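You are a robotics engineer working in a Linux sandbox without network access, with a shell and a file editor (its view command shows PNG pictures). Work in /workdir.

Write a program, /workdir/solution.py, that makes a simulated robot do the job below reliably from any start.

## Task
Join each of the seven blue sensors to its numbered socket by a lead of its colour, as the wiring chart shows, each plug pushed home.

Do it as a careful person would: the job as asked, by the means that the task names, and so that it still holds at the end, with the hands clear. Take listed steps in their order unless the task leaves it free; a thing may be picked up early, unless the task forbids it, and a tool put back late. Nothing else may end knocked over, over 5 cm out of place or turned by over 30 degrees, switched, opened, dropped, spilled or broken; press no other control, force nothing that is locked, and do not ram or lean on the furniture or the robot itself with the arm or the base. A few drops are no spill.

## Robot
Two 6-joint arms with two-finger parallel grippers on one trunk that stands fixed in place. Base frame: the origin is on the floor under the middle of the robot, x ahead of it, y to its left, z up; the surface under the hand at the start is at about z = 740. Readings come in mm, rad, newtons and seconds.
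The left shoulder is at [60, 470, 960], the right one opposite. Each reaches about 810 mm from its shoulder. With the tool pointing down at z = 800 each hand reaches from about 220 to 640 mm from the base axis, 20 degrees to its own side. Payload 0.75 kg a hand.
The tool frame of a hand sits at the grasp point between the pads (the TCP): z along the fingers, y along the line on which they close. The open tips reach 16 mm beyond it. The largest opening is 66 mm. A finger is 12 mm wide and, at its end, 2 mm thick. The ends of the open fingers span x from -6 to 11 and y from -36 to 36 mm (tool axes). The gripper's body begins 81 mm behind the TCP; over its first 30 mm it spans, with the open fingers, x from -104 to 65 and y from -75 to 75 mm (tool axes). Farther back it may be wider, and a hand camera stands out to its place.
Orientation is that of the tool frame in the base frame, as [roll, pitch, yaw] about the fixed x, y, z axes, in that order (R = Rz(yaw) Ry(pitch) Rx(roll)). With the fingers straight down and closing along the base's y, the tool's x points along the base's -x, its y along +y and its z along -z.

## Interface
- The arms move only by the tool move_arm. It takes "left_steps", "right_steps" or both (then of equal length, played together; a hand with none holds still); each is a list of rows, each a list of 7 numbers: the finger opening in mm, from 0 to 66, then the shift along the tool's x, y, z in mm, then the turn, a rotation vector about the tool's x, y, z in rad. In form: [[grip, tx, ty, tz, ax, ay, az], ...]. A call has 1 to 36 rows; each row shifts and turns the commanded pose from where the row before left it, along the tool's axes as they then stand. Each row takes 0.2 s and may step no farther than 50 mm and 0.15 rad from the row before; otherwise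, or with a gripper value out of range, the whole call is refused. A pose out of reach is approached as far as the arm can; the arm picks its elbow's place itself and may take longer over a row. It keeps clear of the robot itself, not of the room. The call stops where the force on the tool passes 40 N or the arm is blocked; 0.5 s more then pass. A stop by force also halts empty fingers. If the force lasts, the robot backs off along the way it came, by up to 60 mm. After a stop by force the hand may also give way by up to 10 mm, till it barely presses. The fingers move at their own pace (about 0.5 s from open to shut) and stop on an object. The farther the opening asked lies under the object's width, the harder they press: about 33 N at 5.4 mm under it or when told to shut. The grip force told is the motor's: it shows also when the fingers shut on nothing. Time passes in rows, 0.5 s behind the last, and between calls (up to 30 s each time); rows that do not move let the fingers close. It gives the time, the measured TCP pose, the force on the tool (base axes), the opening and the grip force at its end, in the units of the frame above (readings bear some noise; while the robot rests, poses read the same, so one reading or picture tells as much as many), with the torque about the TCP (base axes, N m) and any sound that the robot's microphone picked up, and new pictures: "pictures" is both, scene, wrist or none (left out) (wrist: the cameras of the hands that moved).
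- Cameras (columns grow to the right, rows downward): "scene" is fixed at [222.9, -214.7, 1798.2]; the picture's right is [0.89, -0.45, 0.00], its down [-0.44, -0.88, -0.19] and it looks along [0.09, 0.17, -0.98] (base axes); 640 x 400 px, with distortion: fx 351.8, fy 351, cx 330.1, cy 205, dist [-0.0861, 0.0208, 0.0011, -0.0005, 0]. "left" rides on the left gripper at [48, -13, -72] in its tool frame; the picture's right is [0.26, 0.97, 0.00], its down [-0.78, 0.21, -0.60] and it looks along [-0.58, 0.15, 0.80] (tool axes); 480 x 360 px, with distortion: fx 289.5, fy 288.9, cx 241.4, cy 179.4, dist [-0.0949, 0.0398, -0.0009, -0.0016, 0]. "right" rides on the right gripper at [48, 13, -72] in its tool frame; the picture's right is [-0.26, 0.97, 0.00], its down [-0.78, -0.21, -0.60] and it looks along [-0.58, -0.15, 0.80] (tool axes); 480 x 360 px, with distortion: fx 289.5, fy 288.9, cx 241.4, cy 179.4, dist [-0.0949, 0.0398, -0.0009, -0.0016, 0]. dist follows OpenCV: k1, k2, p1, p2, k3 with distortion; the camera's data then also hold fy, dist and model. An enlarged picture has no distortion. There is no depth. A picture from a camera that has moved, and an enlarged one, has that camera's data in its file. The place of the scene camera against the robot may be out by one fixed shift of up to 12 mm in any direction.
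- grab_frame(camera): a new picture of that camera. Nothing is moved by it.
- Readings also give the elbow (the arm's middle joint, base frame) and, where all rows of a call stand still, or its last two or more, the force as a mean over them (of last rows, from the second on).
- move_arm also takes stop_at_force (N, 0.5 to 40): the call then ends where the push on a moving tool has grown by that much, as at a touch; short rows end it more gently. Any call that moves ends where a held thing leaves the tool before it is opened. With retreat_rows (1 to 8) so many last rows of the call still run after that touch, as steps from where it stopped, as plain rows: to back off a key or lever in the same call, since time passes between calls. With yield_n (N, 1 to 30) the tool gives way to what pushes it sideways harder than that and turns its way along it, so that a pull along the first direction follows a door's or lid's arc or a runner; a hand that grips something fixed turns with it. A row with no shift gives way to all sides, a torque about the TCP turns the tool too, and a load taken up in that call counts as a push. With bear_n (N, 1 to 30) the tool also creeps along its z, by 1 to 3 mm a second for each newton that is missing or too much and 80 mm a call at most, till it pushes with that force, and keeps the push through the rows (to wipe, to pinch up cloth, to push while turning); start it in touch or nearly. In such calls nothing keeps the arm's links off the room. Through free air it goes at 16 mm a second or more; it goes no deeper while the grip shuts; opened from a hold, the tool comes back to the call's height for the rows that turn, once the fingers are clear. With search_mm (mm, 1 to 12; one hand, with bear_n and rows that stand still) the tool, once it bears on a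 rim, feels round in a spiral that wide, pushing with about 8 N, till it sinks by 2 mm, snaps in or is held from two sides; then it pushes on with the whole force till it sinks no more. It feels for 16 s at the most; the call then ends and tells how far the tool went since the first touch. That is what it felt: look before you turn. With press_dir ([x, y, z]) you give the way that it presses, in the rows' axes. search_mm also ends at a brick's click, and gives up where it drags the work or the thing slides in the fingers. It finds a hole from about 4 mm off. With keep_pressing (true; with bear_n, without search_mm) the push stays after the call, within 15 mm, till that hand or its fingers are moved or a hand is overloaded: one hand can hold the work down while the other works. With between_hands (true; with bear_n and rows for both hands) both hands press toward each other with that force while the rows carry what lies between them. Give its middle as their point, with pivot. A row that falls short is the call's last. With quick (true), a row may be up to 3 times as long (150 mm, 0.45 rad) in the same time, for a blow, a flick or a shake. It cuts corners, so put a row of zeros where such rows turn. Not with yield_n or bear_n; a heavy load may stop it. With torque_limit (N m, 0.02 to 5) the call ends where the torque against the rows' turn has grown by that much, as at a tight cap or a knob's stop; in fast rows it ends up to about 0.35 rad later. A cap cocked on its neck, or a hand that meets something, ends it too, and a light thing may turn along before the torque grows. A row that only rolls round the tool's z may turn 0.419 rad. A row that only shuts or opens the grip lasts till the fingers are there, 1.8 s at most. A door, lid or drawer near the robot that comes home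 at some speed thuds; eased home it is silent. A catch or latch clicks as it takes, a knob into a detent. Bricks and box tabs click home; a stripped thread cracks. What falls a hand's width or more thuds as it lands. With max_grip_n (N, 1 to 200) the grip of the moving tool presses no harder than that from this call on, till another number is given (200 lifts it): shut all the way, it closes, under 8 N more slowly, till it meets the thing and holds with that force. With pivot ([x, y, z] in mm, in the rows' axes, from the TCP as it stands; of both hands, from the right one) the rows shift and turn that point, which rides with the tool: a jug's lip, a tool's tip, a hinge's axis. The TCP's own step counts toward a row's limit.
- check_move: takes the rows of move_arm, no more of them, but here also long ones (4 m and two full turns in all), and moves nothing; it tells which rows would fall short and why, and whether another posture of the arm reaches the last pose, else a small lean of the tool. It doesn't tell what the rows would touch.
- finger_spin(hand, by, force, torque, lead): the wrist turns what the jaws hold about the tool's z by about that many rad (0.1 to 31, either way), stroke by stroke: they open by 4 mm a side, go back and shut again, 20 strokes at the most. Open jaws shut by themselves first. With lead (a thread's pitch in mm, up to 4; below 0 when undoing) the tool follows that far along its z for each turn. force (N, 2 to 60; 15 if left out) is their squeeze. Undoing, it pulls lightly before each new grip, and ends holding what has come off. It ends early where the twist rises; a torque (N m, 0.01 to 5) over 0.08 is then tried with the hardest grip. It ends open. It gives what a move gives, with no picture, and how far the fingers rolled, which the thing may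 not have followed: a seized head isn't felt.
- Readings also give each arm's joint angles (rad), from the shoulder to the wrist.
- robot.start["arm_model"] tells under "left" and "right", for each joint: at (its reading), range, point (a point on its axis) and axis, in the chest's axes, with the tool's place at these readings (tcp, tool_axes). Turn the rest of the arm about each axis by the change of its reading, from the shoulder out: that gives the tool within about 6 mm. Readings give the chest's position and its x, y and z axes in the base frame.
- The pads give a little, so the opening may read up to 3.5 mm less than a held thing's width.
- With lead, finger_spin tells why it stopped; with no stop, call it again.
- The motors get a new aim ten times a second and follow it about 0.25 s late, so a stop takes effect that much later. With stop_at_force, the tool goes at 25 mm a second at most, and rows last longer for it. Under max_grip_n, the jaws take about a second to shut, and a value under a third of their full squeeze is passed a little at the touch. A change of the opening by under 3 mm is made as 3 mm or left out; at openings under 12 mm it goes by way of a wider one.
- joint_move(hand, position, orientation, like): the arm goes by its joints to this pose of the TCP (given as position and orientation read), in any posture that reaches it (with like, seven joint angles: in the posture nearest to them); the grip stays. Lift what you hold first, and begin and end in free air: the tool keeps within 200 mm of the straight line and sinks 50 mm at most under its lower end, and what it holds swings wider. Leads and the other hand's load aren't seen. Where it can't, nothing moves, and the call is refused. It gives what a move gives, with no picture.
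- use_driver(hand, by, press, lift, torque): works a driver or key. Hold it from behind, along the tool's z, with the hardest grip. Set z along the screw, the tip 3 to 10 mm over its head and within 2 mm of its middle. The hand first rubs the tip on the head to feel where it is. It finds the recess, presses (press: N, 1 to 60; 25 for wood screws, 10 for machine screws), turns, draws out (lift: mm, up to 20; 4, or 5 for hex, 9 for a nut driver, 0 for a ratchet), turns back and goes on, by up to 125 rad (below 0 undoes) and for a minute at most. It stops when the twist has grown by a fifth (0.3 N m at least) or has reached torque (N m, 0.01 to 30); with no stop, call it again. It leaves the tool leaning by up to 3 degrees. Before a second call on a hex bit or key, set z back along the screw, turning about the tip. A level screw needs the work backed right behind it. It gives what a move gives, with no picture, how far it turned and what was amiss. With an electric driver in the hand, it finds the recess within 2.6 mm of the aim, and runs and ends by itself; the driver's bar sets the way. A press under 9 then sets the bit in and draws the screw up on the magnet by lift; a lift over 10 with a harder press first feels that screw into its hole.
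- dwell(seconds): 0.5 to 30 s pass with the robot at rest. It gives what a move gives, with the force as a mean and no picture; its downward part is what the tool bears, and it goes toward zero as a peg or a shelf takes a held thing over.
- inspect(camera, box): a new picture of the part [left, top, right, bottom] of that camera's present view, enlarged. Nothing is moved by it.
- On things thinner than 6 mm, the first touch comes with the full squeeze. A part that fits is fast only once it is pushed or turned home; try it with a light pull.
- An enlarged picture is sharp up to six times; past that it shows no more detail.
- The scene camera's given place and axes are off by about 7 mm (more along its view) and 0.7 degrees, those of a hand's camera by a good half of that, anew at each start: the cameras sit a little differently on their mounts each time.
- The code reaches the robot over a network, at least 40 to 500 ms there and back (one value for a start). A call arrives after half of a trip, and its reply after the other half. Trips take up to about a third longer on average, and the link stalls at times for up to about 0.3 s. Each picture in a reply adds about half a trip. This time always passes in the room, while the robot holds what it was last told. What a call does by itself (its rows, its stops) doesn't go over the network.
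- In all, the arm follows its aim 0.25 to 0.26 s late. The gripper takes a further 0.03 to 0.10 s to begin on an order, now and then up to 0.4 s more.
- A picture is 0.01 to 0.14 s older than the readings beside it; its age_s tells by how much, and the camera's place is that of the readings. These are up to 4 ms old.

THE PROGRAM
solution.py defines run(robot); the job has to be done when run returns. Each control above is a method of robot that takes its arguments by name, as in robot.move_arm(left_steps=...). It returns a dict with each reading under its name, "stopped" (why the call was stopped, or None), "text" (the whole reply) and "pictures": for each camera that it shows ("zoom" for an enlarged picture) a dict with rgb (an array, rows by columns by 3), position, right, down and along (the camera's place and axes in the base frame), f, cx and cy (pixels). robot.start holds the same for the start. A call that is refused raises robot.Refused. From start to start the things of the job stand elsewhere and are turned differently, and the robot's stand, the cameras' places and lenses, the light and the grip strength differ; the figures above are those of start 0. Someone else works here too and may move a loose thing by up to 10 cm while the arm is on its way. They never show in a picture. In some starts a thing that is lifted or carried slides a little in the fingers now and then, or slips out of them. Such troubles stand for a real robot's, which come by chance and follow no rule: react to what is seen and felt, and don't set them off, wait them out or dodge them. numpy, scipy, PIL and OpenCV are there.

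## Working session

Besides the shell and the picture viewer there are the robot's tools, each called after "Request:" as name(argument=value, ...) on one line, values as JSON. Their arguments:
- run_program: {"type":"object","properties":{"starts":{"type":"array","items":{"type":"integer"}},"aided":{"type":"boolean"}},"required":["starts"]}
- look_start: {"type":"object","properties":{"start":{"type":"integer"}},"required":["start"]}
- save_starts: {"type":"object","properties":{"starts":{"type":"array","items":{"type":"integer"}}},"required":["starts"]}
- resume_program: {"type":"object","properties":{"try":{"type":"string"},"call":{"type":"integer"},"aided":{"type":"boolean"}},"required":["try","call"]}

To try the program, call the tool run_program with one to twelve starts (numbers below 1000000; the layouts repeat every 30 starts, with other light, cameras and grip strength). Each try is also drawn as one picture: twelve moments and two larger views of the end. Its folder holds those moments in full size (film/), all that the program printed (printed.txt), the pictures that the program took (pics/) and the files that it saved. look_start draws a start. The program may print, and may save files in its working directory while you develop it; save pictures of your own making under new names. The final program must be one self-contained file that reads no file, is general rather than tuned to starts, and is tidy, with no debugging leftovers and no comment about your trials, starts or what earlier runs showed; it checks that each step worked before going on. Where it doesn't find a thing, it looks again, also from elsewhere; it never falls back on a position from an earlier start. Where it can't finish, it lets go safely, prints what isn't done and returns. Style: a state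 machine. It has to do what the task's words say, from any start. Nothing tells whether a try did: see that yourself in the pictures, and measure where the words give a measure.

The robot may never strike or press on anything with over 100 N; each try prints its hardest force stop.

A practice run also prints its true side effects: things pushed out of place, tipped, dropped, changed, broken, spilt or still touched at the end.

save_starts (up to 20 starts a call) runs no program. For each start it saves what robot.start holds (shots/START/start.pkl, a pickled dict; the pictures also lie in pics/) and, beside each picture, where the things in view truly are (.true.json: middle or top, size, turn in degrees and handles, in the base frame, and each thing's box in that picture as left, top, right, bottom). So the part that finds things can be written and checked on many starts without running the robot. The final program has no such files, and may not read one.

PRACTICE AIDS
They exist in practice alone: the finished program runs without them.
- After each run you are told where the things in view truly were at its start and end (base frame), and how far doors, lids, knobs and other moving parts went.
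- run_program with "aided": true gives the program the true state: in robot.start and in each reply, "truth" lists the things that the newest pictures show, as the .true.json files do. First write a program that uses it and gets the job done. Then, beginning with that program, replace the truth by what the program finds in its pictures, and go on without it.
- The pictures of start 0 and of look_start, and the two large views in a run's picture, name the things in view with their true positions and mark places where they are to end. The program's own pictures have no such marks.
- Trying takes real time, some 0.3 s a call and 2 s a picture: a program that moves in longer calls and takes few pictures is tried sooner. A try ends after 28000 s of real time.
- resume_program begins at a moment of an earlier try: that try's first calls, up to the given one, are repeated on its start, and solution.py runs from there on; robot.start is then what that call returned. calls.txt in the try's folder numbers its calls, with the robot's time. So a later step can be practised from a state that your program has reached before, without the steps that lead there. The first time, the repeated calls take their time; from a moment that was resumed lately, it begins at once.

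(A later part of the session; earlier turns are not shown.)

```bash
cd /workdir && cat src/c_plug.py src/d_survey.py
```

```text
# ---------------------------------------------------------------- plugs

COLOURS = ("yellow", "orange", "black")
# A plug's outline: (distance from its tip, radius) of tip, nut, body, shoulder and sleeve.
TIP_END, NUT_END, BODY_END, PLUG_END = 10.5, 21.6, 40.4, 51.5
OUTLINE = (((1.5, 3.8), (8.5, 3.8)), ((TIP_END, 7.3), (NUT_END, 7.3)),
           ((23.5, 6.92), (BODY_END, 6.92)), ((BODY_END, 6.92), (44.3, 3.97)),
           ((44.3, 3.97), (PLUG_END, 3.1)))
PLUG_LEVEL = TABLE + 7.2


def ramp(x, low, high):
    return np.clip((x - low) / (high - low), 0, 1).astype(np.float32)


def colour_maps(rgb, light):
    """How much each pixel looks like each lead colour; light is the bench's colour."""
    r, g, b = np.moveaxis(rgb.astype(np.float32) / np.float32(light), -1, 0)
    warm = ramp((r - b) / (r + 0.12), 0.3, 0.55)
    hue = ramp((g - b) / np.maximum(r - b, 0.02), 0.38, 0.56)
    dark = ramp(np.maximum(np.maximum(r, g), b * 0.9), 0.62, 0.42) * (1 - warm)
    return {"yellow": warm * hue, "orange": warm * (1 - hue), "black": dark}


class Plug:
    """A plug's tip and the unit vector from there to its cable."""

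    def __init__(self, colour, tip, axis, score=0.0):
        self.colour, self.tip, self.axis, self.score = colour, np.array(tip, float), unit(axis), score

    def at(self, s):
        return self.tip + np.multiply.outer(s, self.axis)

    def seen_from(self, pose):
        return Plug(self.colour, (self.tip - pose[0]) @ pose[1], self.axis @ pose[1], self.score)

    def carried(self, pose):
        return Plug(self.colour, pose[0] + pose[1] @ self.tip, pose[1] @ self.axis, self.score)


def probes(radius, places, offsets):
    """Points on the side of a plug that faces the eye: along its axis, sideways, to the front."""
    return np.array([[s, t, np.sqrt(max(radius ** 2 - t * t, 0))] for s in places for t in offsets])


def flanks(places, inner, outer):
    return probes(0, places, (-inner, inner)), probes(0, places, (-outer, outer))


TIP_PROBES = probes(3.8, (2, 4, 6), (-2, 0, 2))
NUT_PROBES = probes(7.3, (13, 16, 19), (-4.5, -1.5, 1.5, 4.5))
BODY_PROBES = np.vstack([probes(6.9, (25, 29, 33, 38), (-4.5, 0, 4.5)), probes(3.6, (45, 49), (0,))])
# Pairs of probes on either side of an edge: round the tip, round the nut and round the body.
EDGE_PROBES = (flanks((2, 5), 2.2, 5.8), (probes(3.8, (2,), (-1.5, 1.5)), probes(0, (-4,), (-1.5, 1.5))),
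               (probes(7.3, (19.5,), (-3, 0, 3)), probes(6.9, (24,), (-3, 0, 3))),
               flanks((14, 18), 5.5, 9.5), flanks((27, 37), 5.0, 9.0), flanks((47, 50), 1.6, 6.0))


class PlugFinder:
    """Scores poses of a plug against a picture."""

    def __init__(self, view, light, per_mm, shade=None):
        self.view = view
        rgb = cv2.GaussianBlur(view.rgb, (0, 0), max(0.6, 0.6 * per_mm))
        self.maps = colour_maps(rgb, light if shade is None else shade[..., None] * light)
        self.tones = np.sqrt(rgb.astype(np.float32) / np.float32(light) + 0.03)

    def scores(self, colour, tips, axes, held=False):
        """At most 1. Fingers hide the flanks of a held plug."""
        side = unit(np.cross(axes, self.view.p - tips))
        frames = np.stack([axes, side, np.cross(side, axes)], 1)

        def look(image, points):
            return sample(image, self.view.project(tips[:, None] + points @ frames))

        edges = [ramp(np.linalg.norm(look(self.tones, a) - look(self.tones, b), axis=2), 0.05, 0.35).mean(1)
                 for a, b in EDGE_PROBES[:4 if held else 6]]
        tip = look(self.maps["black"], TIP_PROBES).mean(1)
        nut = 1 - (0.6 if colour == "black" else 1) * look(self.maps[colour], NUT_PROBES).mean(1)
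        body = look(self.maps[colour], BODY_PROBES).mean(1)
        return np.sqrt((0.1 + 0.9 * tip) * nut) * body * np.mean(edges, axis=0)

    def best(self, colour, middles, axes, count=1, held=False):
        """The best plugs, well apart, with their bodies' middles at any of these points and along any
        of these axes."""
        pixels = self.view.project(middles)
        middles = middles[(sample(self.maps[colour], pixels) > 0.3) & self.view.inside(pixels)]
        if not len(middles):
            return []
        scores = np.stack([self.scores(colour, middles - 31.0 * axis, np.tile(axis, (len(middles), 1)), held)
                           for axis in axes], 1)
        top, plugs = scores.max(1), []
        while len(plugs) < count and top.max() > 0.1:
            k = top.argmax()
            axis = axes[scores[k].argmax()]
            plugs.append(Plug(colour, middles[k] - 31.0 * axis, axis, float(top[k])))
            top[np.linalg.norm(np.cross(middles - middles[k], unit(middles[k] - self.view.p)), axis=1) < 9] = 0
        return plugs


def lattice(middle, directions, reaches, steps):
    """A grid of points about a middle, out to these reaches along these directions."""
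    ranges = [np.linspace(-r, r, 2 * int(np.ceil(r / s)) + 1) for r, s in zip(reaches, steps)]
    return middle + np.stack(np.meshgrid(*ranges), -1).reshape(-1, len(ranges)) @ np.array(directions)


def plug_edges(plug, eye):
    """Points on the edges that the plug shows to the eye, with outward directions and parts."""
    a, w = plug.axis, eye - plug.tip
    level = w @ a
    distance = np.linalg.norm(w - level * a)
    front = (w - level * a) / distance
    side = np.cross(a, front)
    points, outward, parts = [], [], []
    for part, ((s0, r0), (s1, r1)) in enumerate(OUTLINE):
        t = np.linspace(0, 1, (7, 7, 11, 4, 6)[part] + 2)[1:-1]
        s, r, slope = s0 + t * (s1 - s0), r0 + t * (r1 - r0), (r1 - r0) / (s1 - s0)
        cos = np.clip((r + slope * (level - s)) / distance, -0.95, 0.95)
        for sign in (-1, 1):
            radial = cos[:, None] * front + sign * np.sqrt(1 - cos ** 2)[:, None] * side
            points.append(plug.at(s) + r[:, None] * radial)
            outward.append(unit(radial - slope * a))
            parts += [part] * len(t)
    rings = ((0.0, 3.0, 0.7, np.sign(level), 5), (TIP_END, 7.3, 0.45, 1, 7), (NUT_END, 7.3, 0.9, 1, 11))
    for part, (s, r, span, near, count) in enumerate(rings, 5):
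        t = np.linspace(-span, span, count)
        points.append(plug.at(s) + r * (near * np.cos(t)[:, None] * front + np.sin(t)[:, None] * side))
        outward.append(np.tile(-a, (count, 1)))
        parts += [part] * count
    return np.vstack(points), np.vstack(outward), np.array(parts)


def edge_offsets(strength, offsets):
    """Sub-sample place and height of each row's strongest peak."""
    k = 1 + strength[:, 1:-1].argmax(1)
    rows = np.arange(len(k))
    a, b, c = strength[rows, k - 1], strength[rows, k], strength[rows, k + 1]
    shift = np.clip(0.5 * (a - c) / np.minimum(a - 2 * b + c, -1e-6), -0.5, 0.5)
    return offsets[k] + shift * (offsets[1] - offsets[0]), np.where((b >= a) & (b >= c), b, 0)


def fit_plug(view, start, prior, spread, swing):
    """Refines a plug's pose on the picture's edges. The prior pose holds it with these spreads
    (mm, a number or a matrix; rad). The score becomes the share of edge points that fit."""
    image = np.sqrt(cv2.GaussianBlur(view.rgb.astype(np.float32), (0, 0), 0.7) + 4)
    sideways = unit(np.cross(prior.axis, view.p - prior.tip))
    tilts = np.stack([sideways, np.cross(prior.axis, sideways)])
    middle = prior.at(25.0)

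    def plug_of(x):
        axis = unit(prior.axis + x[3:] @ tilts)
        return Plug(prior.colour, middle + x[:3] - 25.0 * axis, axis)

    x = np.r_[start.at(25.0) - middle, tilts @ start.axis / (start.axis @ prior.axis)]
    info = np.zeros((5, 5))
    info[:3, :3] = np.linalg.inv(spread if np.ndim(spread) else np.eye(3) * spread ** 2)
    info[3:, 3:] = np.eye(2) / swing ** 2
    per_mm = view.f[0] / np.linalg.norm(middle - view.p)
    steps = np.diag([0.01] * 3 + [3e-4] * 2)
    for reach in (2.5, 2.0, 1.2, 0.8, 0.6):
        points, outward, parts = plug_edges(plug_of(x), view.p)
        pixels = view.project(points)
        normals = unit(view.project(points + 0.05 * outward) - pixels)
        span = max(reach * per_mm, 2.0)
        offsets = np.arange(-span, span + 0.1, 0.5)
        line = pixels[:, None] + offsets[:, None] * normals[:, None]
        step = sample(image, line + 0.7 * normals[:, None]) - sample(image, line - 0.7 * normals[:, None])
        strength = np.linalg.norm(step, axis=2)
        dark_inside = np.isin(parts, (0, 5)) | (np.isin(parts, (2, 3, 4, 7)) & (prior.colour == "black"))
        strength[dark_inside] = np.maximum(step[dark_inside].sum(2), 0) / 3 ** 0.5
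        strength[parts == 6] = np.maximum(-step[parts == 6].sum(2), 0) / 3 ** 0.5
        if prior.colour != "black":
            coloured = np.isin(parts, (2, 3, 4, 7))
            strength[coloured] = np.maximum(step[coloured] @ np.float32([-0.8, 0, 0.8]), 0)
        found, height = edge_offsets(strength * (1 - 0.3 * (offsets / span) ** 2), offsets)
        targets = pixels + found[:, None] * normals
        trust = ramp(height, 0.35, 1.2) * view.inside(pixels, 3) * np.where(parts == 1, 0.3, 1)

        def residual(y):
            return ((view.project(plug_edges(plug_of(y), view.p)[0]) - targets) * normals).sum(1) / per_mm

        for _ in range(3):
            r = residual(x)
            J = np.stack([(residual(x + s) - r) / s.sum() for s in steps], 1)
            w = trust / (1 + (r / (0.35 * reach)) ** 2) ** 2 / 0.15 ** 2
            x = x - np.linalg.solve(info + J.T @ (J * w[:, None]), info @ x + J.T @ (w * r))
    plug = plug_of(x)
    r = residual(x)
    plug.score = float(((abs(r) < max(0.3, 0.8 / per_mm)) & (trust > 0.1))[parts != 1].mean())
    return plug


# ---------------------------------------------------------------- the leads on the bench

CABLE_LENGTH = 370.0


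def stitch(views, points):
    """The colours that a set of pictures shows at these points, and where they show any."""
    margin, colours = np.zeros(points.shape[:-1]), np.zeros(points.shape, np.uint8)
    for view in views:
        pixels = view.project(points)
        inward = np.minimum(pixels, view.size - 1 - pixels).min(-1)
        better = inward > margin
        if better.any():
            colours[better], margin[better] = sample(view.rgb, pixels[better]), inward[better]
    return colours, margin > 0


class Survey:
    """A plan of the bench at 1 px/mm (columns along x, rows along y) from pictures taken at one
    place, and the plugs that lie on it. It serves as a view itself."""

    def __init__(self, views, low, high):
        self.p, self.low = views[0].p, np.array(low, float)
        x, y = np.meshgrid(np.arange(low[0], high[0]), np.arange(low[1], high[1]))
        points = np.dstack([x, y, np.full(x.shape, PLUG_LEVEL)])
        self.rgb, self.seen = stitch(views, points)
        self.size = np.array(x.shape[::-1])
        light = np.median(self.rgb[self.seen], axis=0)
        self.rgb[~self.seen] = light
        shade = cv2.medianBlur(cv2.cvtColor(self.rgb, cv2.COLOR_RGB2GRAY), 61).astype(np.float32) + 1
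        self.finder = PlugFinder(self, light, 1.0, shade / np.median(shade[self.seen]))
        self.plugs = self.find_plugs(points)

    inside = View.inside

    def project(self, points):
        d = np.asarray(points) - self.p
        return self.p[:2] - self.low + d[..., :2] * (PLUG_LEVEL - self.p[2]) / d[..., 2:]

    def share(self, colour, points):
        return sample(self.finder.maps[colour], points[..., :2] - self.low)

    def find_plugs(self, points):
        found, axes = [], [heading(a) for a in np.arange(36) * np.pi / 18]
        for colour in COLOURS:
            solid = cv2.blur(self.finder.maps[colour], (9, 9))[::3, ::3] > 0.7
            for rough in self.finder.best(colour, points[::3, ::3][solid], axes, 30):
                near = lattice(rough.at(31.0), np.eye(3)[:2], (4, 4), (1, 1))
                found += self.finder.best(colour, near, [rot(2, a) @ rough.axis for a in np.linspace(-0.2, 0.2, 7)])
        plugs = []
        for plug in sorted(found, key=lambda p: -p.score):
            if plug.score < 0.33 or any(np.linalg.norm(plug.at(25.0) - p.at(25.0)) < 13 for p in plugs):
                continue
            plug.cable = self.trace(plug)
            across = unit(np.gradient(plug.cable, axis=0))[:, ::-1] * [7, -7]
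            beside = np.minimum(*(self.share(plug.colour, plug.cable + s * across) for s in (-1, 1)))
            if (self.share(plug.colour, plug.cable) - beside)[:30].mean() > 1.15 - plug.score:
                plugs.append(plug)
        return plugs

    def burden(self, plug):
        """At how many places other leads lie across a plug's lead."""
        onward = unit(plug.cable[-1] - plug.cable[-3])
        way = np.vstack([plug.at(np.arange(0.0, PLUG_END, 5))[:, :2], plug.cable,
                         plug.cable[-1] + np.outer(np.arange(5, 50, 5), onward)])
        way = ndimage.zoom(way, (5, 1), order=1)
        covered = np.zeros(len(way), bool)
        for other in self.plugs:
            if other.colour != plug.colour:
                near = np.linalg.norm(way[:, None] - other.cable, axis=2).min(1) < 4
                shown = self.share(other.colour, way) > 0.6
                shown[np.r_[:12, -12:0]] &= other.colour != "black"
                covered |= near & shown
        return ndimage.label(ndimage.binary_closing(covered, np.ones(5)))[1]

    def trace(self, plug):
        """Points 5 mm apart along the cable that leaves a plug (a beam search on its colour)."""
        ridge = self.finder.maps[plug.colour]
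        ridge = cv2.GaussianBlur(ridge, (0, 0), 1.0) - 0.5 * cv2.blur(ridge, (11, 11))
        paths = plug.at(PLUG_END)[None, None, :2]
        angles, scores = np.array([np.arctan2(plug.axis[1], plug.axis[0])]), np.zeros(1)
        bends = np.linspace(-0.5, 0.5, 11)
        for _ in range(int(CABLE_LENGTH / 5)):
            new = (angles[:, None] + bends).ravel()
            before = np.repeat(np.arange(len(angles)), len(bends))
            ends = paths[before, -1] + 5 * np.stack([np.cos(new), np.sin(new)], 1)
            gain = np.minimum(sample(ridge, ends - self.low), 0.5) - 2.0 * np.tile(bends, len(angles)) ** 2
            if paths.shape[1] > 8:
                gain -= 0.5 * (np.linalg.norm(paths[before, :-6] - ends[:, None], axis=2).min(1) < 3)
            order = np.argsort(-(scores[before] + gain))
            cells = np.c_[np.round(ends / 1.5), np.round(new / 0.15)][order]
            keep = order[np.sort(np.unique(cells, axis=0, return_index=True)[1])[:120]]
            paths = np.concatenate([paths[before[keep]], ends[keep, None]], 1)
            angles, scores = new[keep], (scores[before] + gain)[keep]
        return paths[0]
```

```bash
cd /workdir && cat src/f_arm.py src/g_rig.py
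```

```text
# ---------------------------------------------------------------- the arms

# Balls (x, y, z, radius) that fill the hand behind the fingers' ends, in tool axes.
HAND_BALLS = np.array([[x, y, -97, 19] for x in (-12, 12) for y in (-58, -20, 20, 58)]
                      + [[0, -17, -52, 17], [0, 17, -52, 17], [50, 0, -92, 16], [-48, 0, -108, 20],
                         [-83, -8, -100, 22], [-83, 8, -100, 22], [0, 0, -140, 36], [0, 0, -195, 38]], float)
DESK_FRONT, DESK_TOP = 182.0, 835.0


def jacobian(hand, q):
    pose = forward(hand, q)
    return np.stack([pose_change(pose, forward(hand, q + s)) / 1e-5 for s in 1e-5 * np.eye(6)], 1)


def with_tool_at(hand, q, place):
    """Joint angles with the wrist as in q that put the tool at a place, or as near as they can."""
    q = q.copy()
    for _ in range(12):
        p = forward(hand, q)[0]
        if np.linalg.norm(place - p) < 0.05:
            break
        J = np.stack([(forward(hand, q + s)[0] - p) / 1e-4 for s in 1e-4 * np.eye(6)[:3]], 1)
        q[:3] += np.clip(np.linalg.solve(J.T @ J + 200 * np.eye(3), J.T @ (place - p)), -0.3, 0.3)
        q[:3] = np.clip(q[:3], JOINT_LOW[:3] + 0.03, JOINT_HIGH[:3] - 0.03)
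    return q


def box_distance(points, low, high):
    d = np.maximum(np.asarray(low) - points, points - np.asarray(high))
    return np.linalg.norm(np.maximum(d, 0), axis=-1) + np.minimum(d.max(-1), 0)


class Arm:
    """One arm. It is steered in joint angles, each led by what friction and sag hold it back."""

    DRAG = np.array([1.8, 12.0, 6.5, 2.0, 3.0, 2.0]) * 1e-3
    SAG = np.array([0.0, 15.0, 5.0, 2.0, -1.0, 0.0]) * 1e-3
    FINE = np.array([0.5, 0.7, 0.8, 3.0, 2.0, 4.0]) * 1e-3
    STIFFNESS = np.array([55.0, 350.0, 300.0, 100.0, 48.0, 13.0]) * 1e3

    def __init__(self, start, hand, calibration):
        self.hand, self.side, self.calibration = hand, SIDE[hand], calibration
        self.take(start)
        self.told, self.opening = self.reading, 66.0
        self.lead = np.stack([-self.DRAG, self.DRAG]) - self.SAG
        view, (p, R) = View(start["pictures"][hand]), forward(hand, self.q)
        self.lens, self.mount = view, (R.T @ (view.p - p), R.T @ view.R)
        self.light = np.median(view.rgb[:len(view.rgb) // 2], axis=(0, 1))
        self.grip = self.held = None

    def take(self, reply):
        def value(name):
            return np.array(reply[f"{self.hand}_{name}"], float)

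        self.reading = value("position"), Rotation.from_euler("xyz", value("orientation")).as_matrix()
        self.q = self.merged(np.delete(value("joint angles"), 2), self.reading)
        self.force, self.gap = value("contact_force"), float(value("finger_gap"))

    def merged(self, q, pose):
        """The joint angles that best agree with a reading of them and one of the tool's pose."""
        weights = 5e-4 / np.array([0.15, 0.15, 0.15, 8e-4, 8e-4, 8e-4])
        J = jacobian(self.hand, q) * weights[:, None]
        gap = pose_change(forward(self.hand, q), pose) * weights
        return q + np.linalg.solve(J.T @ J + np.eye(6), J.T @ gap)

    @property
    def pose(self):
        return self.calibration.tool(self.hand, self.q)

    @property
    def camera(self):
        return self.calibration.camera(self.hand, self.q, self.mount)

    def joints(self, pose):
        """Joint angles for a pose, or None if it is out of reach."""
        q = self.calibration.joints(self.hand, *pose)
        return q if q is not None and (q > JOINT_LOW + 0.02).all() and (q < JOINT_HIGH - 0.02).all() else None

    def balls(self, q):
        """Middles and radii of balls that fill the hand and the forearm."""
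        p, R = self.calibration.tool(self.hand, q)
        elbow = shoulder(self.hand) + rot(2, self.side * q[0]) @ rot(1, q[1]) @ UPPER_ARM
        forearm = np.linspace(elbow, p - R[:, 2] * HAND_LENGTH, 7)[:-1]
        return np.vstack([p + HAND_BALLS[:, :3] @ R.T, forearm]), np.r_[HAND_BALLS[:, 3], [36.0] * 6]

    def way(self, start, end, shares):
        """Joint angles on the way on which the tool goes straight and the wrist's joints turn evenly."""
        a, b = forward(self.hand, start)[0], forward(self.hand, end)[0]
        return [with_tool_at(self.hand, start + (end - start) * s, a + (b - a) * s) for s in shares]

    def led(self, q, way):
        share = 0.5 + 0.5 * np.clip(way / self.FINE, -1, 1) ** 3
        return q + self.lead[0] * (1 - share) + self.lead[1] * share

    def learn_lead(self, goal, way):
        miss = np.clip(goal - self.q, -0.008, 0.008) * np.array([0.6, 0.7, 0.7, 0.2, 0.3, 0.2])
        self.lead[0] += miss * np.where(way < 0, 1, 0.5)
        self.lead[1] += miss * np.where(way > 0, 1, 0.5)


# ---------------------------------------------------------------- moving and looking

class Setback(Exception):
    """A step did not work out."""


class Rig:
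    """Both arms and the cameras, with what is known of the things that the arms must keep off."""

    READY = np.array([0.45, -0.17, 1.65, 0.0, 1.68, 0.0])
    PARKED = np.array([2.3, -0.17, 1.65, 0.0, 1.68, 0.0])

    def __init__(self, robot):
        self.robot, self.calibration = robot, Calibration()
        self.arms = [Arm(robot.start, hand, self.calibration) for hand in HANDS]
        self.scene = View(robot.start["pictures"]["scene"])
        self.panel = self.chart = None
        self.heard = ""

    def other(self, arm):
        return self.arms[1 - self.arms.index(arm)]

    def call(self, control, **arguments):
        reply = getattr(self.robot, control)(**arguments)
        for arm in self.arms:
            arm.take(reply)
        self.heard += " ".join(line for line in reply["text"].splitlines() if line.startswith("heard"))
        return reply

    def play(self, aims):
        """Takes each arm through its list of joint aims."""
        rows, told = {arm: [] for arm in aims}, {arm: arm.told for arm in aims}
        for step in zip(*aims.values()):
            changes = {arm: pose_change(told[arm], forward(arm.hand, q)) for arm, q in zip(aims, step)}
            count = 1 + int(max(max(np.linalg.norm(d[:3]) / 48, np.linalg.norm(d[3:]) / 0.145)
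                                for d in changes.values()))
            for arm, d in changes.items():
                for _ in range(count):
                    rows[arm].append([arm.opening, *(d.reshape(2, 3) @ told[arm][1] / count).ravel().tolist()])
                    told[arm] = nudged(told[arm], d / count)
        for k in range(0, max(map(len, rows.values())), 36):
            reply = self.call("move_arm", **{arm.hand + "_steps": r[k:k + 36] for arm, r in rows.items()})
            if reply["stopped"]:
                for arm in aims:
                    arm.told = arm.reading
                raise Setback(f"the arm was stopped ({reply['stopped']})")
        for arm in aims:
            arm.told = told[arm]

    def reach(self, arm, goal):
        """Joint angles for a goal that is given as a pose or as joint angles."""
        q = arm.joints(goal) if isinstance(goal, tuple) else goal
        if q is None:
            raise Setback(f"the {arm.hand} arm can't reach there")
        return q

    def go(self, goals, speed=150.0, smooth=False):
        """Moves arms straight to their goals, together; smoothly, for a hanging lead's sake."""
        ends = {arm: self.reach(arm, goal) for arm, goal in goals.items()}
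        seconds = max(max(np.linalg.norm(forward(arm.hand, q)[0] - arm.reading[0]) / speed,
                          abs(q - arm.q).max() * 300 / speed) for arm, q in ends.items())
        count = int(np.clip(seconds / 0.2, 21, 36)) if smooth else 1 + int(seconds / 0.2)
        shares = np.arange(1, count + 1) / count
        if smooth:
            shares -= np.sin(2 * np.pi * shares) / (2 * np.pi)
        aims = {}
        for arm, q in ends.items():
            way = arm.way(arm.q, q, shares[:-1]) + [q]
            aims[arm] = [arm.led(b, b - a) for a, b in zip([arm.q] + way, way)]
        self.play(aims)

    def clearance(self, arm, q):
        """How far the arm stays from the bench, the desk, the panel, the chart and the other arm."""
        middles, radii = arm.balls(q)
        others, their_radii = self.other(arm).balls(self.other(arm).q)
        gaps = [middles[:, 2] - TABLE, box_distance(middles, (-300, -650, 0), (DESK_FRONT, 650, DESK_TOP)),
                (np.linalg.norm(middles[:, None] - others, axis=2) - their_radii).min(1)]
        gaps += [thing.distance(middles) for thing in (self.panel, self.chart) if thing]
        return (np.min(gaps, axis=0) - radii).min()

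    def travel(self, arm, goal):
        """Moves an empty hand to a goal, by a way that keeps clear of things."""
        end = self.reach(arm, goal)
        if arm.q[0] > 2.0:
            self.swing(arm, self.READY)
        a, b = arm.reading[0], forward(arm.hand, end)[0]
        wanted = min(self.clearance(arm, arm.q) - 3, self.clearance(arm, end) - 3, 25)
        best = None
        for level, aside in ((0, 0), (950, 0), (1050, 0), (1050, 120), (1150, 120), (1100, 240)):
            stops = [arm.q, end]
            if level:
                shift = np.array([0, -arm.side * aside, 0])
                stops[1:1] = [with_tool_at(arm.hand, q, np.r_[p[:2], max(p[2], level)] + shift)
                              for q, p in ((arm.q, a), (end, b))]
            room = min(self.clearance(arm, q) for pair in zip(stops, stops[1:])
                       for q in arm.way(*pair, np.linspace(0, 1, 9)))
            if best is None or room > best[0]:
                best = room, stops
            if room >= wanted:
                break
        for q in best[1][1:]:
            if abs(q - arm.q).max() > 0.03 or q is end:
                self.go({arm: q})

    def swing(self, arm, q):
        """A joint move through free air, after which the told pose is known exactly."""
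        p, R = forward(arm.hand, q)
        self.call("joint_move", hand=arm.hand, position=p.tolist(), like=np.insert(q, 2, 0).tolist(),
                  orientation=Rotation.from_matrix(R).as_euler("xyz").tolist())
        arm.told = p, R

    def park(self, arm):
        """Takes an arm back over the robot's desk, out of the scene camera's way."""
        if arm.q[0] < 2.0:
            self.travel(arm, self.READY)
            self.swing(arm, self.PARKED)

    def creep(self, arm, pose):
        """A short move that also learns how far each joint has to be led."""
        goal = self.reach(arm, pose)
        way = goal - arm.q
        self.play({arm: [arm.led(goal, way)]})
        arm.learn_lead(goal, way)

    def settle(self, arm, pose, within, point=(0, 0, 0), tries=8):
        """Creeps up to a pose, till a point of the tool is within these distances (level, height)."""
        for _ in range(tries):
            p, R = arm.pose
            miss = p + R @ point - pose[0] - pose[1] @ point
            if np.hypot(*miss[:2]) < within[0] and abs(miss[2]) < within[1]:
                return
            self.creep(arm, pose)

    def press(self, arm, pose, force):
        """Aims at a pose, and beyond it by as much as makes the tool push with this force."""
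        goal = self.reach(arm, pose)
        aim = arm.led(goal, goal - arm.q) + jacobian(arm.hand, goal)[:3].T @ force / arm.STIFFNESS
        self.play({arm: [aim, aim]})

    def set_fingers(self, arm, opening):
        arm.opening = float(opening)
        self.call("move_arm", **{arm.hand + "_steps": [[arm.opening] + [0.0] * 6]})

    def picture(self, arm=None, corner=None, zoom=1.0):
        """A picture from an arm's camera or the scene camera, or the part from a corner on, enlarged."""
        lens, name = (arm.lens, arm.hand) if arm else (self.scene, "scene")
        if zoom < 1.1:
            view = View(self.robot.grab_frame(camera=name)["pictures"][name])
        else:
            size = lens.size / zoom
            corner = np.clip(corner, 0, lens.size - size)
            box = np.round(np.r_[corner, corner + size]).astype(int).tolist()
            view = View(self.robot.inspect(camera=name, box=box)["pictures"]["zoom"])
        if arm:
            R = view.R @ arm.mount[1].T
            arm.q = arm.merged(arm.q, (view.p - R @ arm.mount[0], R))
        view.p, view.R = arm.camera if arm else (self.scene.p, self.scene.R)
        return view

    def close_up(self, arm, point, radius):
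        """A picture of all that lies within a radius of a point."""
        lens, pose = (arm.lens, arm.camera) if arm else (self.scene, (self.scene.p, self.scene.R))
        pixels = lens.project(point + radius * np.vstack([pose[1].T[:2], -pose[1].T[:2]]), pose)
        zoom = min((lens.size / np.ptp(pixels, axis=0)).min(), 6.0)
        return self.picture(arm, (pixels.min(0) + pixels.max(0) - lens.size / zoom) / 2, zoom)

    def cover(self, points, zoom):
        """Enlarged scene pictures that together show all these points."""
        views, size = [], self.scene.size / zoom
        pixels = self.scene.project(points)
        pixels = pixels[self.scene.inside(pixels, 3)]
        while len(pixels):
            first = pixels[pixels[:, 0].argmin()]
            corners = np.clip(first - 3 - np.outer(np.linspace(0, 1, 9), [0, size[1] - 6]), 0, self.scene.size - size)
            shown = (abs(pixels - corners[:, None] - size / 2) <= size / 2 - 2).all(2)
            k = shown.sum(1).argmax()
            views.append(self.picture(None, corners[k], zoom))
            pixels = pixels[~shown[k]]
        return views

    def find_plug(self, arm, guess, reaches, swing, lying=False, held=False):
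        """Looks for a plug near a guess with an arm's camera. The reaches are sideways, along the plug
        and toward the camera. Returns None if it isn't there."""
        middle = guess.at(31.0)
        view = self.close_up(arm, guess.at(24.0), max(reaches[0] + 20, reaches[1] + 32))
        distance = np.linalg.norm(middle - view.p)
        front = UP if lying else unit(np.cross(guess.axis, np.cross(view.p - middle, guess.axis)))
        side = unit(np.cross(front, guess.axis))
        middles = lattice(middle, (side, guess.axis, front if lying else unit(view.p - middle)), reaches,
                          (1.5, 2.0, 0.08 * distance))
        axes = unit(lattice(guess.axis, (side, front), (0.1, swing) if held else (swing, 0), (0.12, 0.2)))
        finder = PlugFinder(view, arm.light, view.f[0] / distance)
        spread = np.diag([16.0, 16.0, 4.0]) if lying else 0.06 * distance
        best = None
        for rough in finder.best(guess.colour, middles, axes, 3, held):
            plug = fit_plug(view, rough, rough, spread, 0.25)
            plug.score *= finder.scores(plug.colour, plug.tip[None], plug.axis[None], held)[0]
            log("   cand", round(rough.score, 2), round(plug.score, 2), plug.at(31.0) - middle, plug.axis)  #D
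            if plug.score > (best.score if best else 0.2):
                best = plug
            if plug.score > 0.55:
                break
        keep(view, guess, best, arm.light)  #D
        return best
```

```bash
cd /workdir && cat src/h_job.py src/z_dev.py
```

```text
# ---------------------------------------------------------------- grips

class Grip:
    """A way to hold a lead: the place (mm from the plug's tip), whether the tip points to the hand
    camera's side (1) or away from it (-1), and the finger gaps that show it to be held."""

    def __init__(self, place, sign, gaps):
        self.place, self.sign, self.gaps = place, sign, gaps

    def pose(self, plug, toward, angle, depth):
        """The tool pose with the fingers coming along toward, at an angle to the plug's tip."""
        across = unit(toward - (toward @ plug.axis) * plug.axis)
        z = np.sin(angle) * across - np.cos(angle) * plug.axis
        x = -self.sign * (np.sin(angle) * plug.axis + np.cos(angle) * across)
        R = np.stack([x, np.cross(z, x), z], 1)
        return plug.at(self.place) - R @ [2.5, 0, depth], R


BY_PLUG = Grip(31.0, 1, (9.5, 16.5))
BY_CABLE = Grip(66.0, -1, (0.6, 7.0))
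DEGREE = np.pi / 180


def upright(held, tip, azimuth):
    """The tool pose, facing an azimuth, that stands a held plug on its tip at a place."""
    R = leaning(azimuth, np.arccos(-held.axis[2]), -np.sign(held.axis[0]))
    axis = np.cross(R @ held.axis, UP)
    R = turn(axis) @ R
    return tip - R @ held.tip, R


def moved(pose, shift):
    return pose[0] + shift, pose[1]


def awkwardness(q):
    """A cost for postures with the arm stretched, the wrist straight or a joint near its limit."""
    if q is None:
        return np.inf
    room = np.minimum(q - JOINT_LOW, JOINT_HIGH - q)
    return (10 * max(0.9 - q[2], 0) ** 2 + 40 * max(0.55 - q[4], 0) ** 2
            + 100 * (np.maximum(0.15 - room, 0) ** 2).sum())


class Pick:
    """A way to take a lead from the bench."""

    def __init__(self, arm, grip, plug, angle, skew, tilt):
        self.arm, self.grip, self.plug, self.angle, self.skew, self.tilt = arm, grip, plug, angle, skew, tilt
        self.opening = (30.0 if grip is BY_PLUG else 22.0) + 16 * abs(skew)

    def pose(self):
        place = np.r_[self.plug.at(self.grip.place)[:2], self.plug.at(31.0)[2]]
        axis = rot(2, self.skew) @ unit(self.plug.axis * [1, 1, 0])
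        turned = Plug(self.plug.colour, place - self.grip.place * axis, axis)
        depth = 8.0 if self.grip is BY_PLUG else 10.5
        return self.grip.pose(turned, turn(self.tilt * axis) @ -UP, self.angle, depth)


# ---------------------------------------------------------------- the job

class Job:
    def __init__(self, robot):
        self.rig = Rig(robot)
        self.wiring = {}
        self.done = []
        self.main = self.helper = self.sensor = None

    # ---- getting to know the place

    def find_panel(self):
        rig = self.rig
        for arm in rig.arms:
            rig.swing(arm, rig.READY)
            rig.swing(arm, rig.PARKED)
        view = rig.picture()
        P = view.on_level(np.argwhere(blueness(view.rgb))[:, ::-1], SENSOR_TOP)
        P = P[(P[:, 0] < 680) & (P[:, 0] > 400) & (abs(P[:, 1]) < 330)]
        middle = (np.percentile(P, 3, axis=0) + np.percentile(P, 97, axis=0)) / 2 + [-45, 0, 0]
        view = rig.close_up(None, middle, 170)
        rig.panel, pixels = match_panel(view)
        seen = np.isfinite(pixels[:, 0])
        d = fit_pose(view, np.diag(np.r_[6, 6, 10, 0.01, 0.01, 0.01] ** 2), rig.panel.holes[seen], pixels[seen])[0]
        rig.scene.p, rig.scene.R = nudged((view.p, view.R), d)
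        return "calibrate"

    def calibrate(self):
        rig = self.rig
        middle = rig.panel.world([0, 0, 785])
        for arm in rig.arms:
            lights = []
            for azimuth, lean, distance in ((15, 5, 320), (45, 10, 250), (90, 25, 250), (40, 40, 200), (-15, 30, 220)):
                R = leaning(arm.side * azimuth * DEGREE, lean * DEGREE)
                place = middle - R @ (unit(arm.mount[1] @ [0, -0.33, 1]) * distance + arm.mount[0])
                while (q := arm.joints((place, R))) is None or q[2] < 0.5:
                    place = place - [0, arm.side * 10, 0]
                rig.travel(arm, (place, R))
                view = rig.picture(arm)
                match = match_panel(view)
                if match is None:
                    log("no match")  #D
                    continue
                J, spread = rig.calibration.spread(arm.hand, arm.q, arm.mount)
                seen, fits = np.isfinite(match[1][:, 0]), []
                for shift in (-1, 0, 1):
                    d, left, r = fit_pose(view, spread, rig.panel.holes[seen] + rig.panel.R[:, 1] * PITCH * shift,
                                          match[1][seen])
                    fits.append((d @ np.linalg.solve(spread, d) + 5 * abs(shift), d, left, r))
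                cost, d, left, r = min(fits, key=lambda f: f[0])
                log("cal", seen.sum(), d * DEG, round(r.std(), 2), round(cost, 1))  #D
                if cost < 40:
                    rig.calibration.learn(J, spread, d, left)
                bench = rig.panel.world(lattice(np.array([0, 0, TABLE]), np.eye(3)[:2], (200, 280), (10, 10)))
                pixels = view.project(bench[rig.panel.distance(bench) > 60])
                lights.append(sample(view.rgb, pixels[view.inside(pixels) & (pixels[:, 1] < view.c[1])]))
            arm.light = np.median(np.vstack(lights), axis=0)
            rig.park(arm)
        return "read_chart"

    # ---- choosing the next lead

    def hole_azimuth(self, arm, hole):
        """The best direction from which an arm can push a plug into a hole, with its cost."""
        held = Plug("", [27, 0, 27], [-0.82, 0, -0.57])
        choices = (0, 10, 20, -10, 28) if hole < 7 else (85, 75, 65, 58)
        costs = [(max(awkwardness(arm.joints(upright(held, self.rig.panel.holes[hole] + UP * z, arm.side * a * DEGREE)))
                      for z in (-12, 60)) + 0.002 * (a - choices[0]) ** 2, arm.side * a * DEGREE) for a in choices]
        return min(costs)

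    def effort(self, arm, sensor):
        return self.hole_azimuth(arm, 7 + sensor)[0] + self.hole_azimuth(arm, self.wiring[sensor][1])[0]

    def next_sensors(self):
        """The sensors that may come next, with their arms and costs. A hand comes at a sensor over its
        empty neighbours, so the row is filled from within outward."""
        left, right = self.rig.arms
        if self.done:
            ends = ((left, min(self.done) - 1), (right, max(self.done) + 1))
            return [(arm, k, 0.0) for arm, k in ends if 0 <= k < 7]
        costs = [[self.effort(arm, k) for k in range(7)] for arm in (left, right)]
        return [(arm, k, sum(costs[0][:k]) + sum(costs[1][k + 1:]) + costs[a][k])
                for a, arm in enumerate((left, right)) for k in range(7)]

    def best_pick(self, survey, plug, arm, grip):
        best = np.inf, None
        angles = (55, 62, 68) if grip is BY_PLUG else (80, 70, 58, 46)
        options = sorted((0.004 * (a - angles[0]) ** 2 + 0.002 * s * s + 0.008 * t * t, a, s, t) for a in angles
                         for s in (0, -15, 15, -30, 30, -42, 42) for t in (0, -14, 14))
        for cost, *turns in options:
            if cost >= best[0]:
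                break
            pick = Pick(arm, grip, plug, *np.multiply(turns, DEGREE))
            p, R = pick.pose()
            q = arm.joints((p, R))
            cost += max(awkwardness(q), awkwardness(arm.joints((p + 45 * UP, R))))
            if cost >= best[0]:
                continue
            cost += 0.1 * max(8 - self.rig.clearance(arm, q), 0) ** 2
            half = pick.opening / 2
            swept = lattice(p + R @ [2.5, 0, 10], (unit(R[:, 0] * [1, 1, 0]), R[:, 1]), (10, half + 4), (2, 1))
            beside = np.linalg.norm(np.cross(swept - plug.tip, plug.axis)[:, 2:], axis=1) > (10 if grip is BY_PLUG else 6)
            cost += 40 * sum(survey.share(c, swept) * (beside | (c != plug.colour)) for c in COLOURS).mean()
            if cost < best[0]:
                best = cost, pick
        return best

    def survey(self):
        rig = self.rig
        if len(self.done) == 7:
            return None
        for arm in rig.arms:
            rig.park(arm)
        low, high = (170, rig.panel.p[1] - 540), (750, rig.panel.p[1] + 540)
        area = lattice(np.r_[np.add(low, high) / 2, PLUG_LEVEL], np.eye(3)[:2], np.subtract(high, low) / 2 - 15, (15, 15))
        survey = Survey(rig.cover(area, 3.0), low, high)
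        plugs = [p for p in survey.plugs if rig.panel.distance(p.at(25.0)) > 15]
        options, picks = [], {}
        for main, sensor, effort in self.next_sensors():
            for plug in plugs:
                if plug.colour != self.wiring[sensor][0] or not np.isfinite(effort):
                    continue
                for arm, grip in itertools.product(rig.arms, (BY_PLUG, BY_CABLE)):
                    if (plug, arm, grip) not in picks:
                        picks[plug, arm, grip] = self.best_pick(survey, plug, arm, grip)
                    cost, pick = picks[plug, arm, grip]
                    cost += effort + 2 * survey.burden(plug) + 30 * max(0.65 - plug.score, 0)
                    options.append((cost + 3 * ((arm is main) != (grip is BY_PLUG)), main, sensor, pick))
        cost, self.main, self.sensor, self.pick = min(options, key=lambda o: o[0])
        self.helper = rig.other(self.main)
        k = self.pick  #D
        log("CHOSE", self.sensor, self.main.hand, round(cost, 1), k.arm.hand, k.grip.place, k.plug.colour, k.plug.tip, np.degrees([k.angle, k.skew, k.tilt]), survey.burden(k.plug))  #D
        keepsurvey(survey, k)  #D
        return "pick_up"

    # ---- handling a lead

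    def holds(self, arm):
        return arm.grip is not None and arm.grip.gaps[0] < arm.gap < arm.grip.gaps[1]

    def shut_on(self, arm, grip, plug):
        self.rig.set_fingers(arm, 0)
        arm.grip, arm.held = grip, plug.seen_from(arm.pose)
        log("shut", arm.hand, arm.gap, arm.held.tip, arm.held.axis)  #D
        if not self.holds(arm):
            raise Setback("the fingers closed on nothing")

    def measure_held(self, arm):
        if arm.grip is BY_CABLE:
            return
        plug = self.rig.find_plug(arm, arm.held.carried(arm.pose), (3, 8, 6), 0.3, held=True)
        if plug is None:
            raise Setback("the plug isn't seen in the hand")
        arm.held = plug.seen_from(arm.pose)
        log("held", arm.hand, arm.gap, arm.held.tip, arm.held.axis, round(plug.score, 2))  #D

    def pick_up(self):
        rig, pick, arm = self.rig, self.pick, self.pick.arm
        arm.opening = pick.opening
        rig.travel(arm, moved(pick.pose(), 45 * UP))
        pick.plug = rig.find_plug(arm, pick.plug, (16, 16, 0), 0.25, lying=True)
        if pick.plug is None:
            raise Setback("the plug isn't where it lay")
        pose = pick.pose()
        rig.go({arm: moved(pose, 16 * UP)})
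        rig.settle(arm, moved(pose, 16 * UP), (1.5, 3))
        rig.go({arm: pose}, 60)
        rig.settle(arm, pose, (1.2, 0.8), tries=4)
        axis = rot(2, pick.skew) @ pick.plug.axis
        self.shut_on(arm, pick.grip, Plug(pick.plug.colour, pick.plug.at(pick.grip.place) - pick.grip.place * axis, axis))
        rig.go({arm: moved(pose, 70 * UP)}, 100)
        self.measure_held(arm)
        offer = self.offer(arm)
        over = arm.reading[0] * [1, 1, 0]
        over[0] = np.clip(over[0], 300, 560)
        rig.go({arm: with_tool_at(arm.hand, offer, over + 1040 * UP)}, 120)
        rig.go({arm: with_tool_at(arm.hand, offer, over + 1270 * UP)}, 40, smooth=True)
        rig.go({arm: offer}, 70, smooth=True)
        return "take_hanging"

    @property
    def front(self):
        """The x of the place in front of the panel where leads pass from hand to hand."""
        return self.rig.panel.holes[3, 0] - 110

    def offer(self, arm):
        """The posture in which an arm lets its lead hang free."""
        if arm.grip is BY_CABLE:
            return self.rig.reach(arm, (np.array([self.front, 0, 1290]), leaning(arm.side * np.pi / 2, np.pi / 2)))
        R = leaning(arm.side * 60 * DEGREE, 55 * DEGREE) @ rot(2, arm.side * np.pi / 2)
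        return self.rig.reach(arm, (np.array([self.front - 40, 0, 1250]), R))

    def take(self, arm, grip, guess, azimuth, angle, reaches):
        """Takes a plug that hangs near a guess, once it hangs still."""
        rig, toward = self.rig, heading(azimuth)
        arm.opening = 44.0
        R = grip.pose(Plug(guess.colour, guess.tip, UP), toward, angle, 0)[1]
        sight = R @ unit([-0.36, 0.08 * -arm.side, 1])
        rig.travel(arm, (guess.at(25.0) - sight * (140 + 1.6 * reaches[0]) - R @ arm.mount[0], R))
        plug = self.watch(arm, guess, reaches)
        pose = grip.pose(plug, toward, angle, 5.0)
        rig.go({arm: moved(pose, -45 * pose[1][:, 2])}, 100)
        plug = self.watch(arm, plug, (10, 8, 15))
        pose = grip.pose(plug, toward, angle, 5.0)
        rig.go({arm: pose}, 80)
        rig.settle(arm, pose, (1.5, 1.5), tries=4)
        self.shut_on(arm, grip, plug)
        self.measure_held(arm)

    def watch(self, arm, guess, reaches):
        """The pose of a hanging plug, when it has stopped swinging."""
        before = None
        for _ in range(14):
            plug = self.rig.find_plug(arm, guess, reaches, 0.4)
            if plug:
                log("watch", now(), plug.at(31.0), plug.axis, round(plug.score, 2), plug.at(31.0) - self.rig.other(arm).pose[0])  #D
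            if plug and before and np.linalg.norm(plug.at(31.0) - before.at(31.0)) < 3:
                return plug
            self.rig.call("dwell", seconds=4.0 if before else 0.5)
            before = plug
        raise Setback("the hanging plug can't be followed")

    def take_hanging(self):
        rig = self.rig
        holder = next(arm for arm in rig.arms if self.holds(arm))
        arm = rig.other(holder)
        top = holder.held.carried(holder.pose)
        drop = 385 if holder.grip is BY_CABLE else 345
        guess = Plug(top.colour, top.at(90.0) * [1, 1, 0] + UP * (holder.pose[0][2] - drop - 28), UP)
        if arm is self.main:
            self.take(arm, BY_PLUG, guess, arm.side * 20 * DEGREE, 65 * DEGREE, (55, 35, 50))
        else:
            self.take(arm, BY_CABLE, guess, arm.side * 90 * DEGREE, 80 * DEGREE, (55, 35, 50))
        if (holder is self.main) != (holder.grip is BY_PLUG):
            return "swap"
        return "plug_socket"

    def let_go(self, arm, back=70.0):
        self.rig.set_fingers(arm, 28)
        arm.grip = arm.held = None
        p, R = arm.pose
        self.rig.go({arm: (p - back * R[:, 2], R)}, 100)

    def holding(self, arm, place):
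        """The pose in which the helping hand holds a lead by its cable at a place."""
        return np.array(place, float), leaning(arm.side * 100 * DEGREE, 80 * DEGREE, -1)

    def swap(self):
        rig = self.rig
        top, low = sorted(rig.arms, key=lambda arm: -arm.pose[0][2])
        rig.go({top: with_tool_at(top.hand, top.q, np.array([self.front, -top.side * 170, 1080])),
                low: with_tool_at(low.hand, low.q, np.array([self.front, -low.side * 110, 1050]))}, 100)
        rig.go({low: self.offer(low), top: upright(top.held, np.array([self.front, -top.side * 20, 900]), top.side * 90 * DEGREE)}, 100)
        self.let_go(top, 120)
        return "take_hanging"

    def insert(self, arm, hole, azimuth):
        rig, place = self.rig, self.rig.panel.holes[hole]
        rig.go({arm: upright(arm.held, place + 25 * UP, azimuth)}, 100)
        self.measure_held(arm)
        ahead = heading(azimuth)
        for attempt, (forth, aside) in enumerate(((0, 0), (-1.5, 0), (1.5, 0), (0, 1.5), (0, -1.5))):
            pose = upright(arm.held, place + (forth - 0.5) * ahead + aside * np.cross(UP, ahead), azimuth)

            def depth():
                return place[2] - arm.held.carried(arm.pose).tip[2]

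            for height in (12, 6):
                rig.creep(arm, moved(pose, height * UP))
            rig.settle(arm, moved(pose, 2.5 * UP), (0.6, 1.2), arm.held.tip)
            log("over", hole, arm.held.carried(arm.pose).tip - place)  #D
            snap(rig, arm, "over")  #D
            rig.heard = ""
            for height in (-2, -5):
                rig.press(arm, moved(pose, height * UP), np.zeros(3))
            for force in (4, 8, 11, 14, 17):
                if "snap" in rig.heard or (force > 4 and depth() < 2.5):
                    break
                rig.press(arm, moved(pose, -min(depth() + 2, 10.5) * UP), -force * UP)
                log("  push", force, arm.held.carried(arm.pose).tip - place, arm.force, rig.heard)  #D
            if "snap" in rig.heard:
                rig.press(arm, arm.pose, np.zeros(3))
                return
            snap(rig, arm, "fail")  #D
            rig.go({arm: moved(pose, 25 * UP)}, 60)
            self.measure_held(arm)
        raise Setback("the plug doesn't go home")

    def plug_socket(self):
        rig, main, helper = self.rig, self.main, self.helper
        hole = self.wiring[self.sensor][1]
        place, azimuth = rig.panel.holes[hole], self.hole_azimuth(main, hole)[1]
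        rig.go({main: upright(main.held, place + [-30, 0, 130], azimuth),
                helper: self.holding(helper, place + [-100, main.side * 200, 200])}, 100)
        rig.go({main: upright(main.held, place + [0, 0, 70], azimuth),
                helper: self.holding(helper, place + [-100, main.side * 190, 170])}, 100)
        self.insert(main, hole, azimuth)
        self.let_go(main, 110)
        overview(rig)  #D
        return "hand_over"

    def hand_over(self):
        rig, main, helper = self.rig, self.main, self.helper
        top = rig.panel.holes[self.wiring[self.sensor][1]] + 44 * UP
        y = -main.side * np.clip(-main.side * top[1], -40, 120)
        place = np.array([self.front, y, top[2] + np.sqrt(260 ** 2 - 110 ** 2 - (y - top[1]) ** 2)])
        R = leaning(main.side * 30 * DEGREE, 55 * DEGREE)
        rig.travel(main, (place - 35 * UP - 130 * heading(main.side * 45 * DEGREE), R))
        rig.go({helper: self.holding(helper, place)}, 100)
        self.measure_held(helper)
        overview(rig)  #D
        self.take(main, BY_PLUG, helper.held.carried(helper.pose), main.side * 30 * DEGREE, 55 * DEGREE, (14, 12, 15))
        self.let_go(helper, 120)
        return "plug_sensor"

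    def plug_sensor(self):
        rig, main = self.rig, self.main
        hole = 7 + self.sensor
        place, azimuth = rig.panel.holes[hole], self.hole_azimuth(main, hole)[1]
        rig.park(self.helper)
        rig.go({main: upright(main.held, place + [-20, -main.side * 20, 170], azimuth)}, 100)
        overview(rig)  #D
        self.insert(main, hole, azimuth)
        self.let_go(main, 110)
        rig.go({main: with_tool_at(main.hand, main.q, main.reading[0] + [-30, -main.side * 30, 120])})
        self.done.append(self.sensor)
        return "survey"

    def run(self, state="find_panel"):
        while state:
            checkpoint(self, state)  #D
            state = getattr(self, state)()


def run(robot):
    Job(robot).run()


import pickle, traceback
np.set_printoptions(precision=1,suppress=True,linewidth=200,formatter={'float':lambda v:f'{v:.2f}' if abs(v)<1.5 else f'{v:.1f}'})
LOG=open('log.txt','w'); DEG=np.r_[1,1,1,57.3,57.3,57.3]; G={'n':0,'clock':0,'calls':0}
def log(*a): print(*a,file=LOG,flush=True)
def now(): return f"t{G['clock']:.0f}#{G['calls']}"
def dump(name,view,**kw):
    G['n']+=1; d={k:v for k,v in view.__dict__.items() if k in ('p','R','f','c','dist','size')}; d['rgb']=cv2.imencode('.png',view.rgb)[1]; d.update(kw)
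    rig=G['job'].rig; pickle.dump((name,'',d,rig.panel.__dict__ if rig.panel else None),open(f"p{G['n']:03d}_{name}.pkl",'wb'))
def pl(p): return p and (p.colour,p.tip,p.axis,p.score)
def keep(view,guess,best,light): dump('plug',view,guess=pl(guess),best=pl(best),light=light); log(f"   p{G['n']:03d}")
def keepsurvey(S,k):
    im=np.clip(S.rgb[:,:,::-1]*(130/np.median(S.rgb)),0,255).astype(np.uint8).copy()
    for p in S.plugs: cv2.circle(im,tuple((p.at(0.)[:2]-S.low).astype(int).tolist()),5,(0,0,255) if p is k.plug else (255,0,0),2)
    G['n']+=1; cv2.imwrite(f"s{G['n']:03d}.jpg",im.transpose(1,0,2)[::-1,::-1])
def snap(rig,arm,name):
    if G.get('full') or name=='fail': dump(name,rig.picture(arm),best=pl(arm.held.carried(arm.pose)) if arm.held else None)
def overview(rig,force=False):
    if G.get('full') or force: dump('s',rig.close_up(None,rig.panel.world([-50,0,850]),230))
class Spy:
    def __init__(s,robot): s.r=robot; s.start=robot.start; s.Refused=robot.Refused
    def __getattr__(s,name):
        def f(**kw):
            r=getattr(s.r,name)(**kw); G['calls']+=1; G['clock']=r.get('clock',G['clock'])
            extra=[l for l in r.get('text','').split('\n') if l and not l.startswith(('left','right','chest','clock','stops so','new pic','enlarged','heard: snap'))]
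            if name not in ('inspect','grab_frame') and (r['stopped'] or extra): log('   TEXT',now(),name,r['stopped'],extra)
            return r
        return f
class Pk(pickle.Pickler):
    def persistent_id(s,o):
        if isinstance(o,Spy): return 'SPY'
        if o is BY_PLUG: return 'BY_PLUG'
        if o is BY_CABLE: return 'BY_CABLE'
        if isinstance(o,type) and globals().get(o.__name__) is o and o.__module__==__name__: return o.__name__
        if isinstance(o,np.ndarray) and o.size>50000: return 'NONE'
class Up(pickle.Unpickler):
    def persistent_load(s,k): return G['spy'] if k=='SPY' else None if k=='NONE' else globals()[k]
def checkpoint(job,state):
    log('==',state,now()); Pk(open(f"c{G['calls']:04d}_{state}.ck",'wb')).dump((job,state,G['n'],G['calls']))
def run(robot):
    t=time.time(); G['spy']=Spy(robot); G['full']=FULL; state='find_panel'
    if RESUME:
        import io,base64
        job,state,G['n'],G['calls']=Up(io.BytesIO(base64.b64decode(RESUME))).load()
    else: job=Job(G['spy'])
    G['job']=job
    try: job.run(state)
    except Exception as e:
        log(traceback.format_exc()); print('EXC',repr(e))
        for a in job.rig.arms: log(a.hand,a.pose[0],a.q,a.gap); dump('end',job.rig.picture(a))
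    overview(job.rig,True); print('done',job.done,now(),round(time.time()-t))
if not hasattr(Job,'read_chart'):
    def read_chart(s): s.wiring=dict(enumerate(zip('yellow yellow orange black orange black yellow'.split(),(2,0,4,1,6,3,5)))); return 'survey'
    Job.read_chart=read_chart
```

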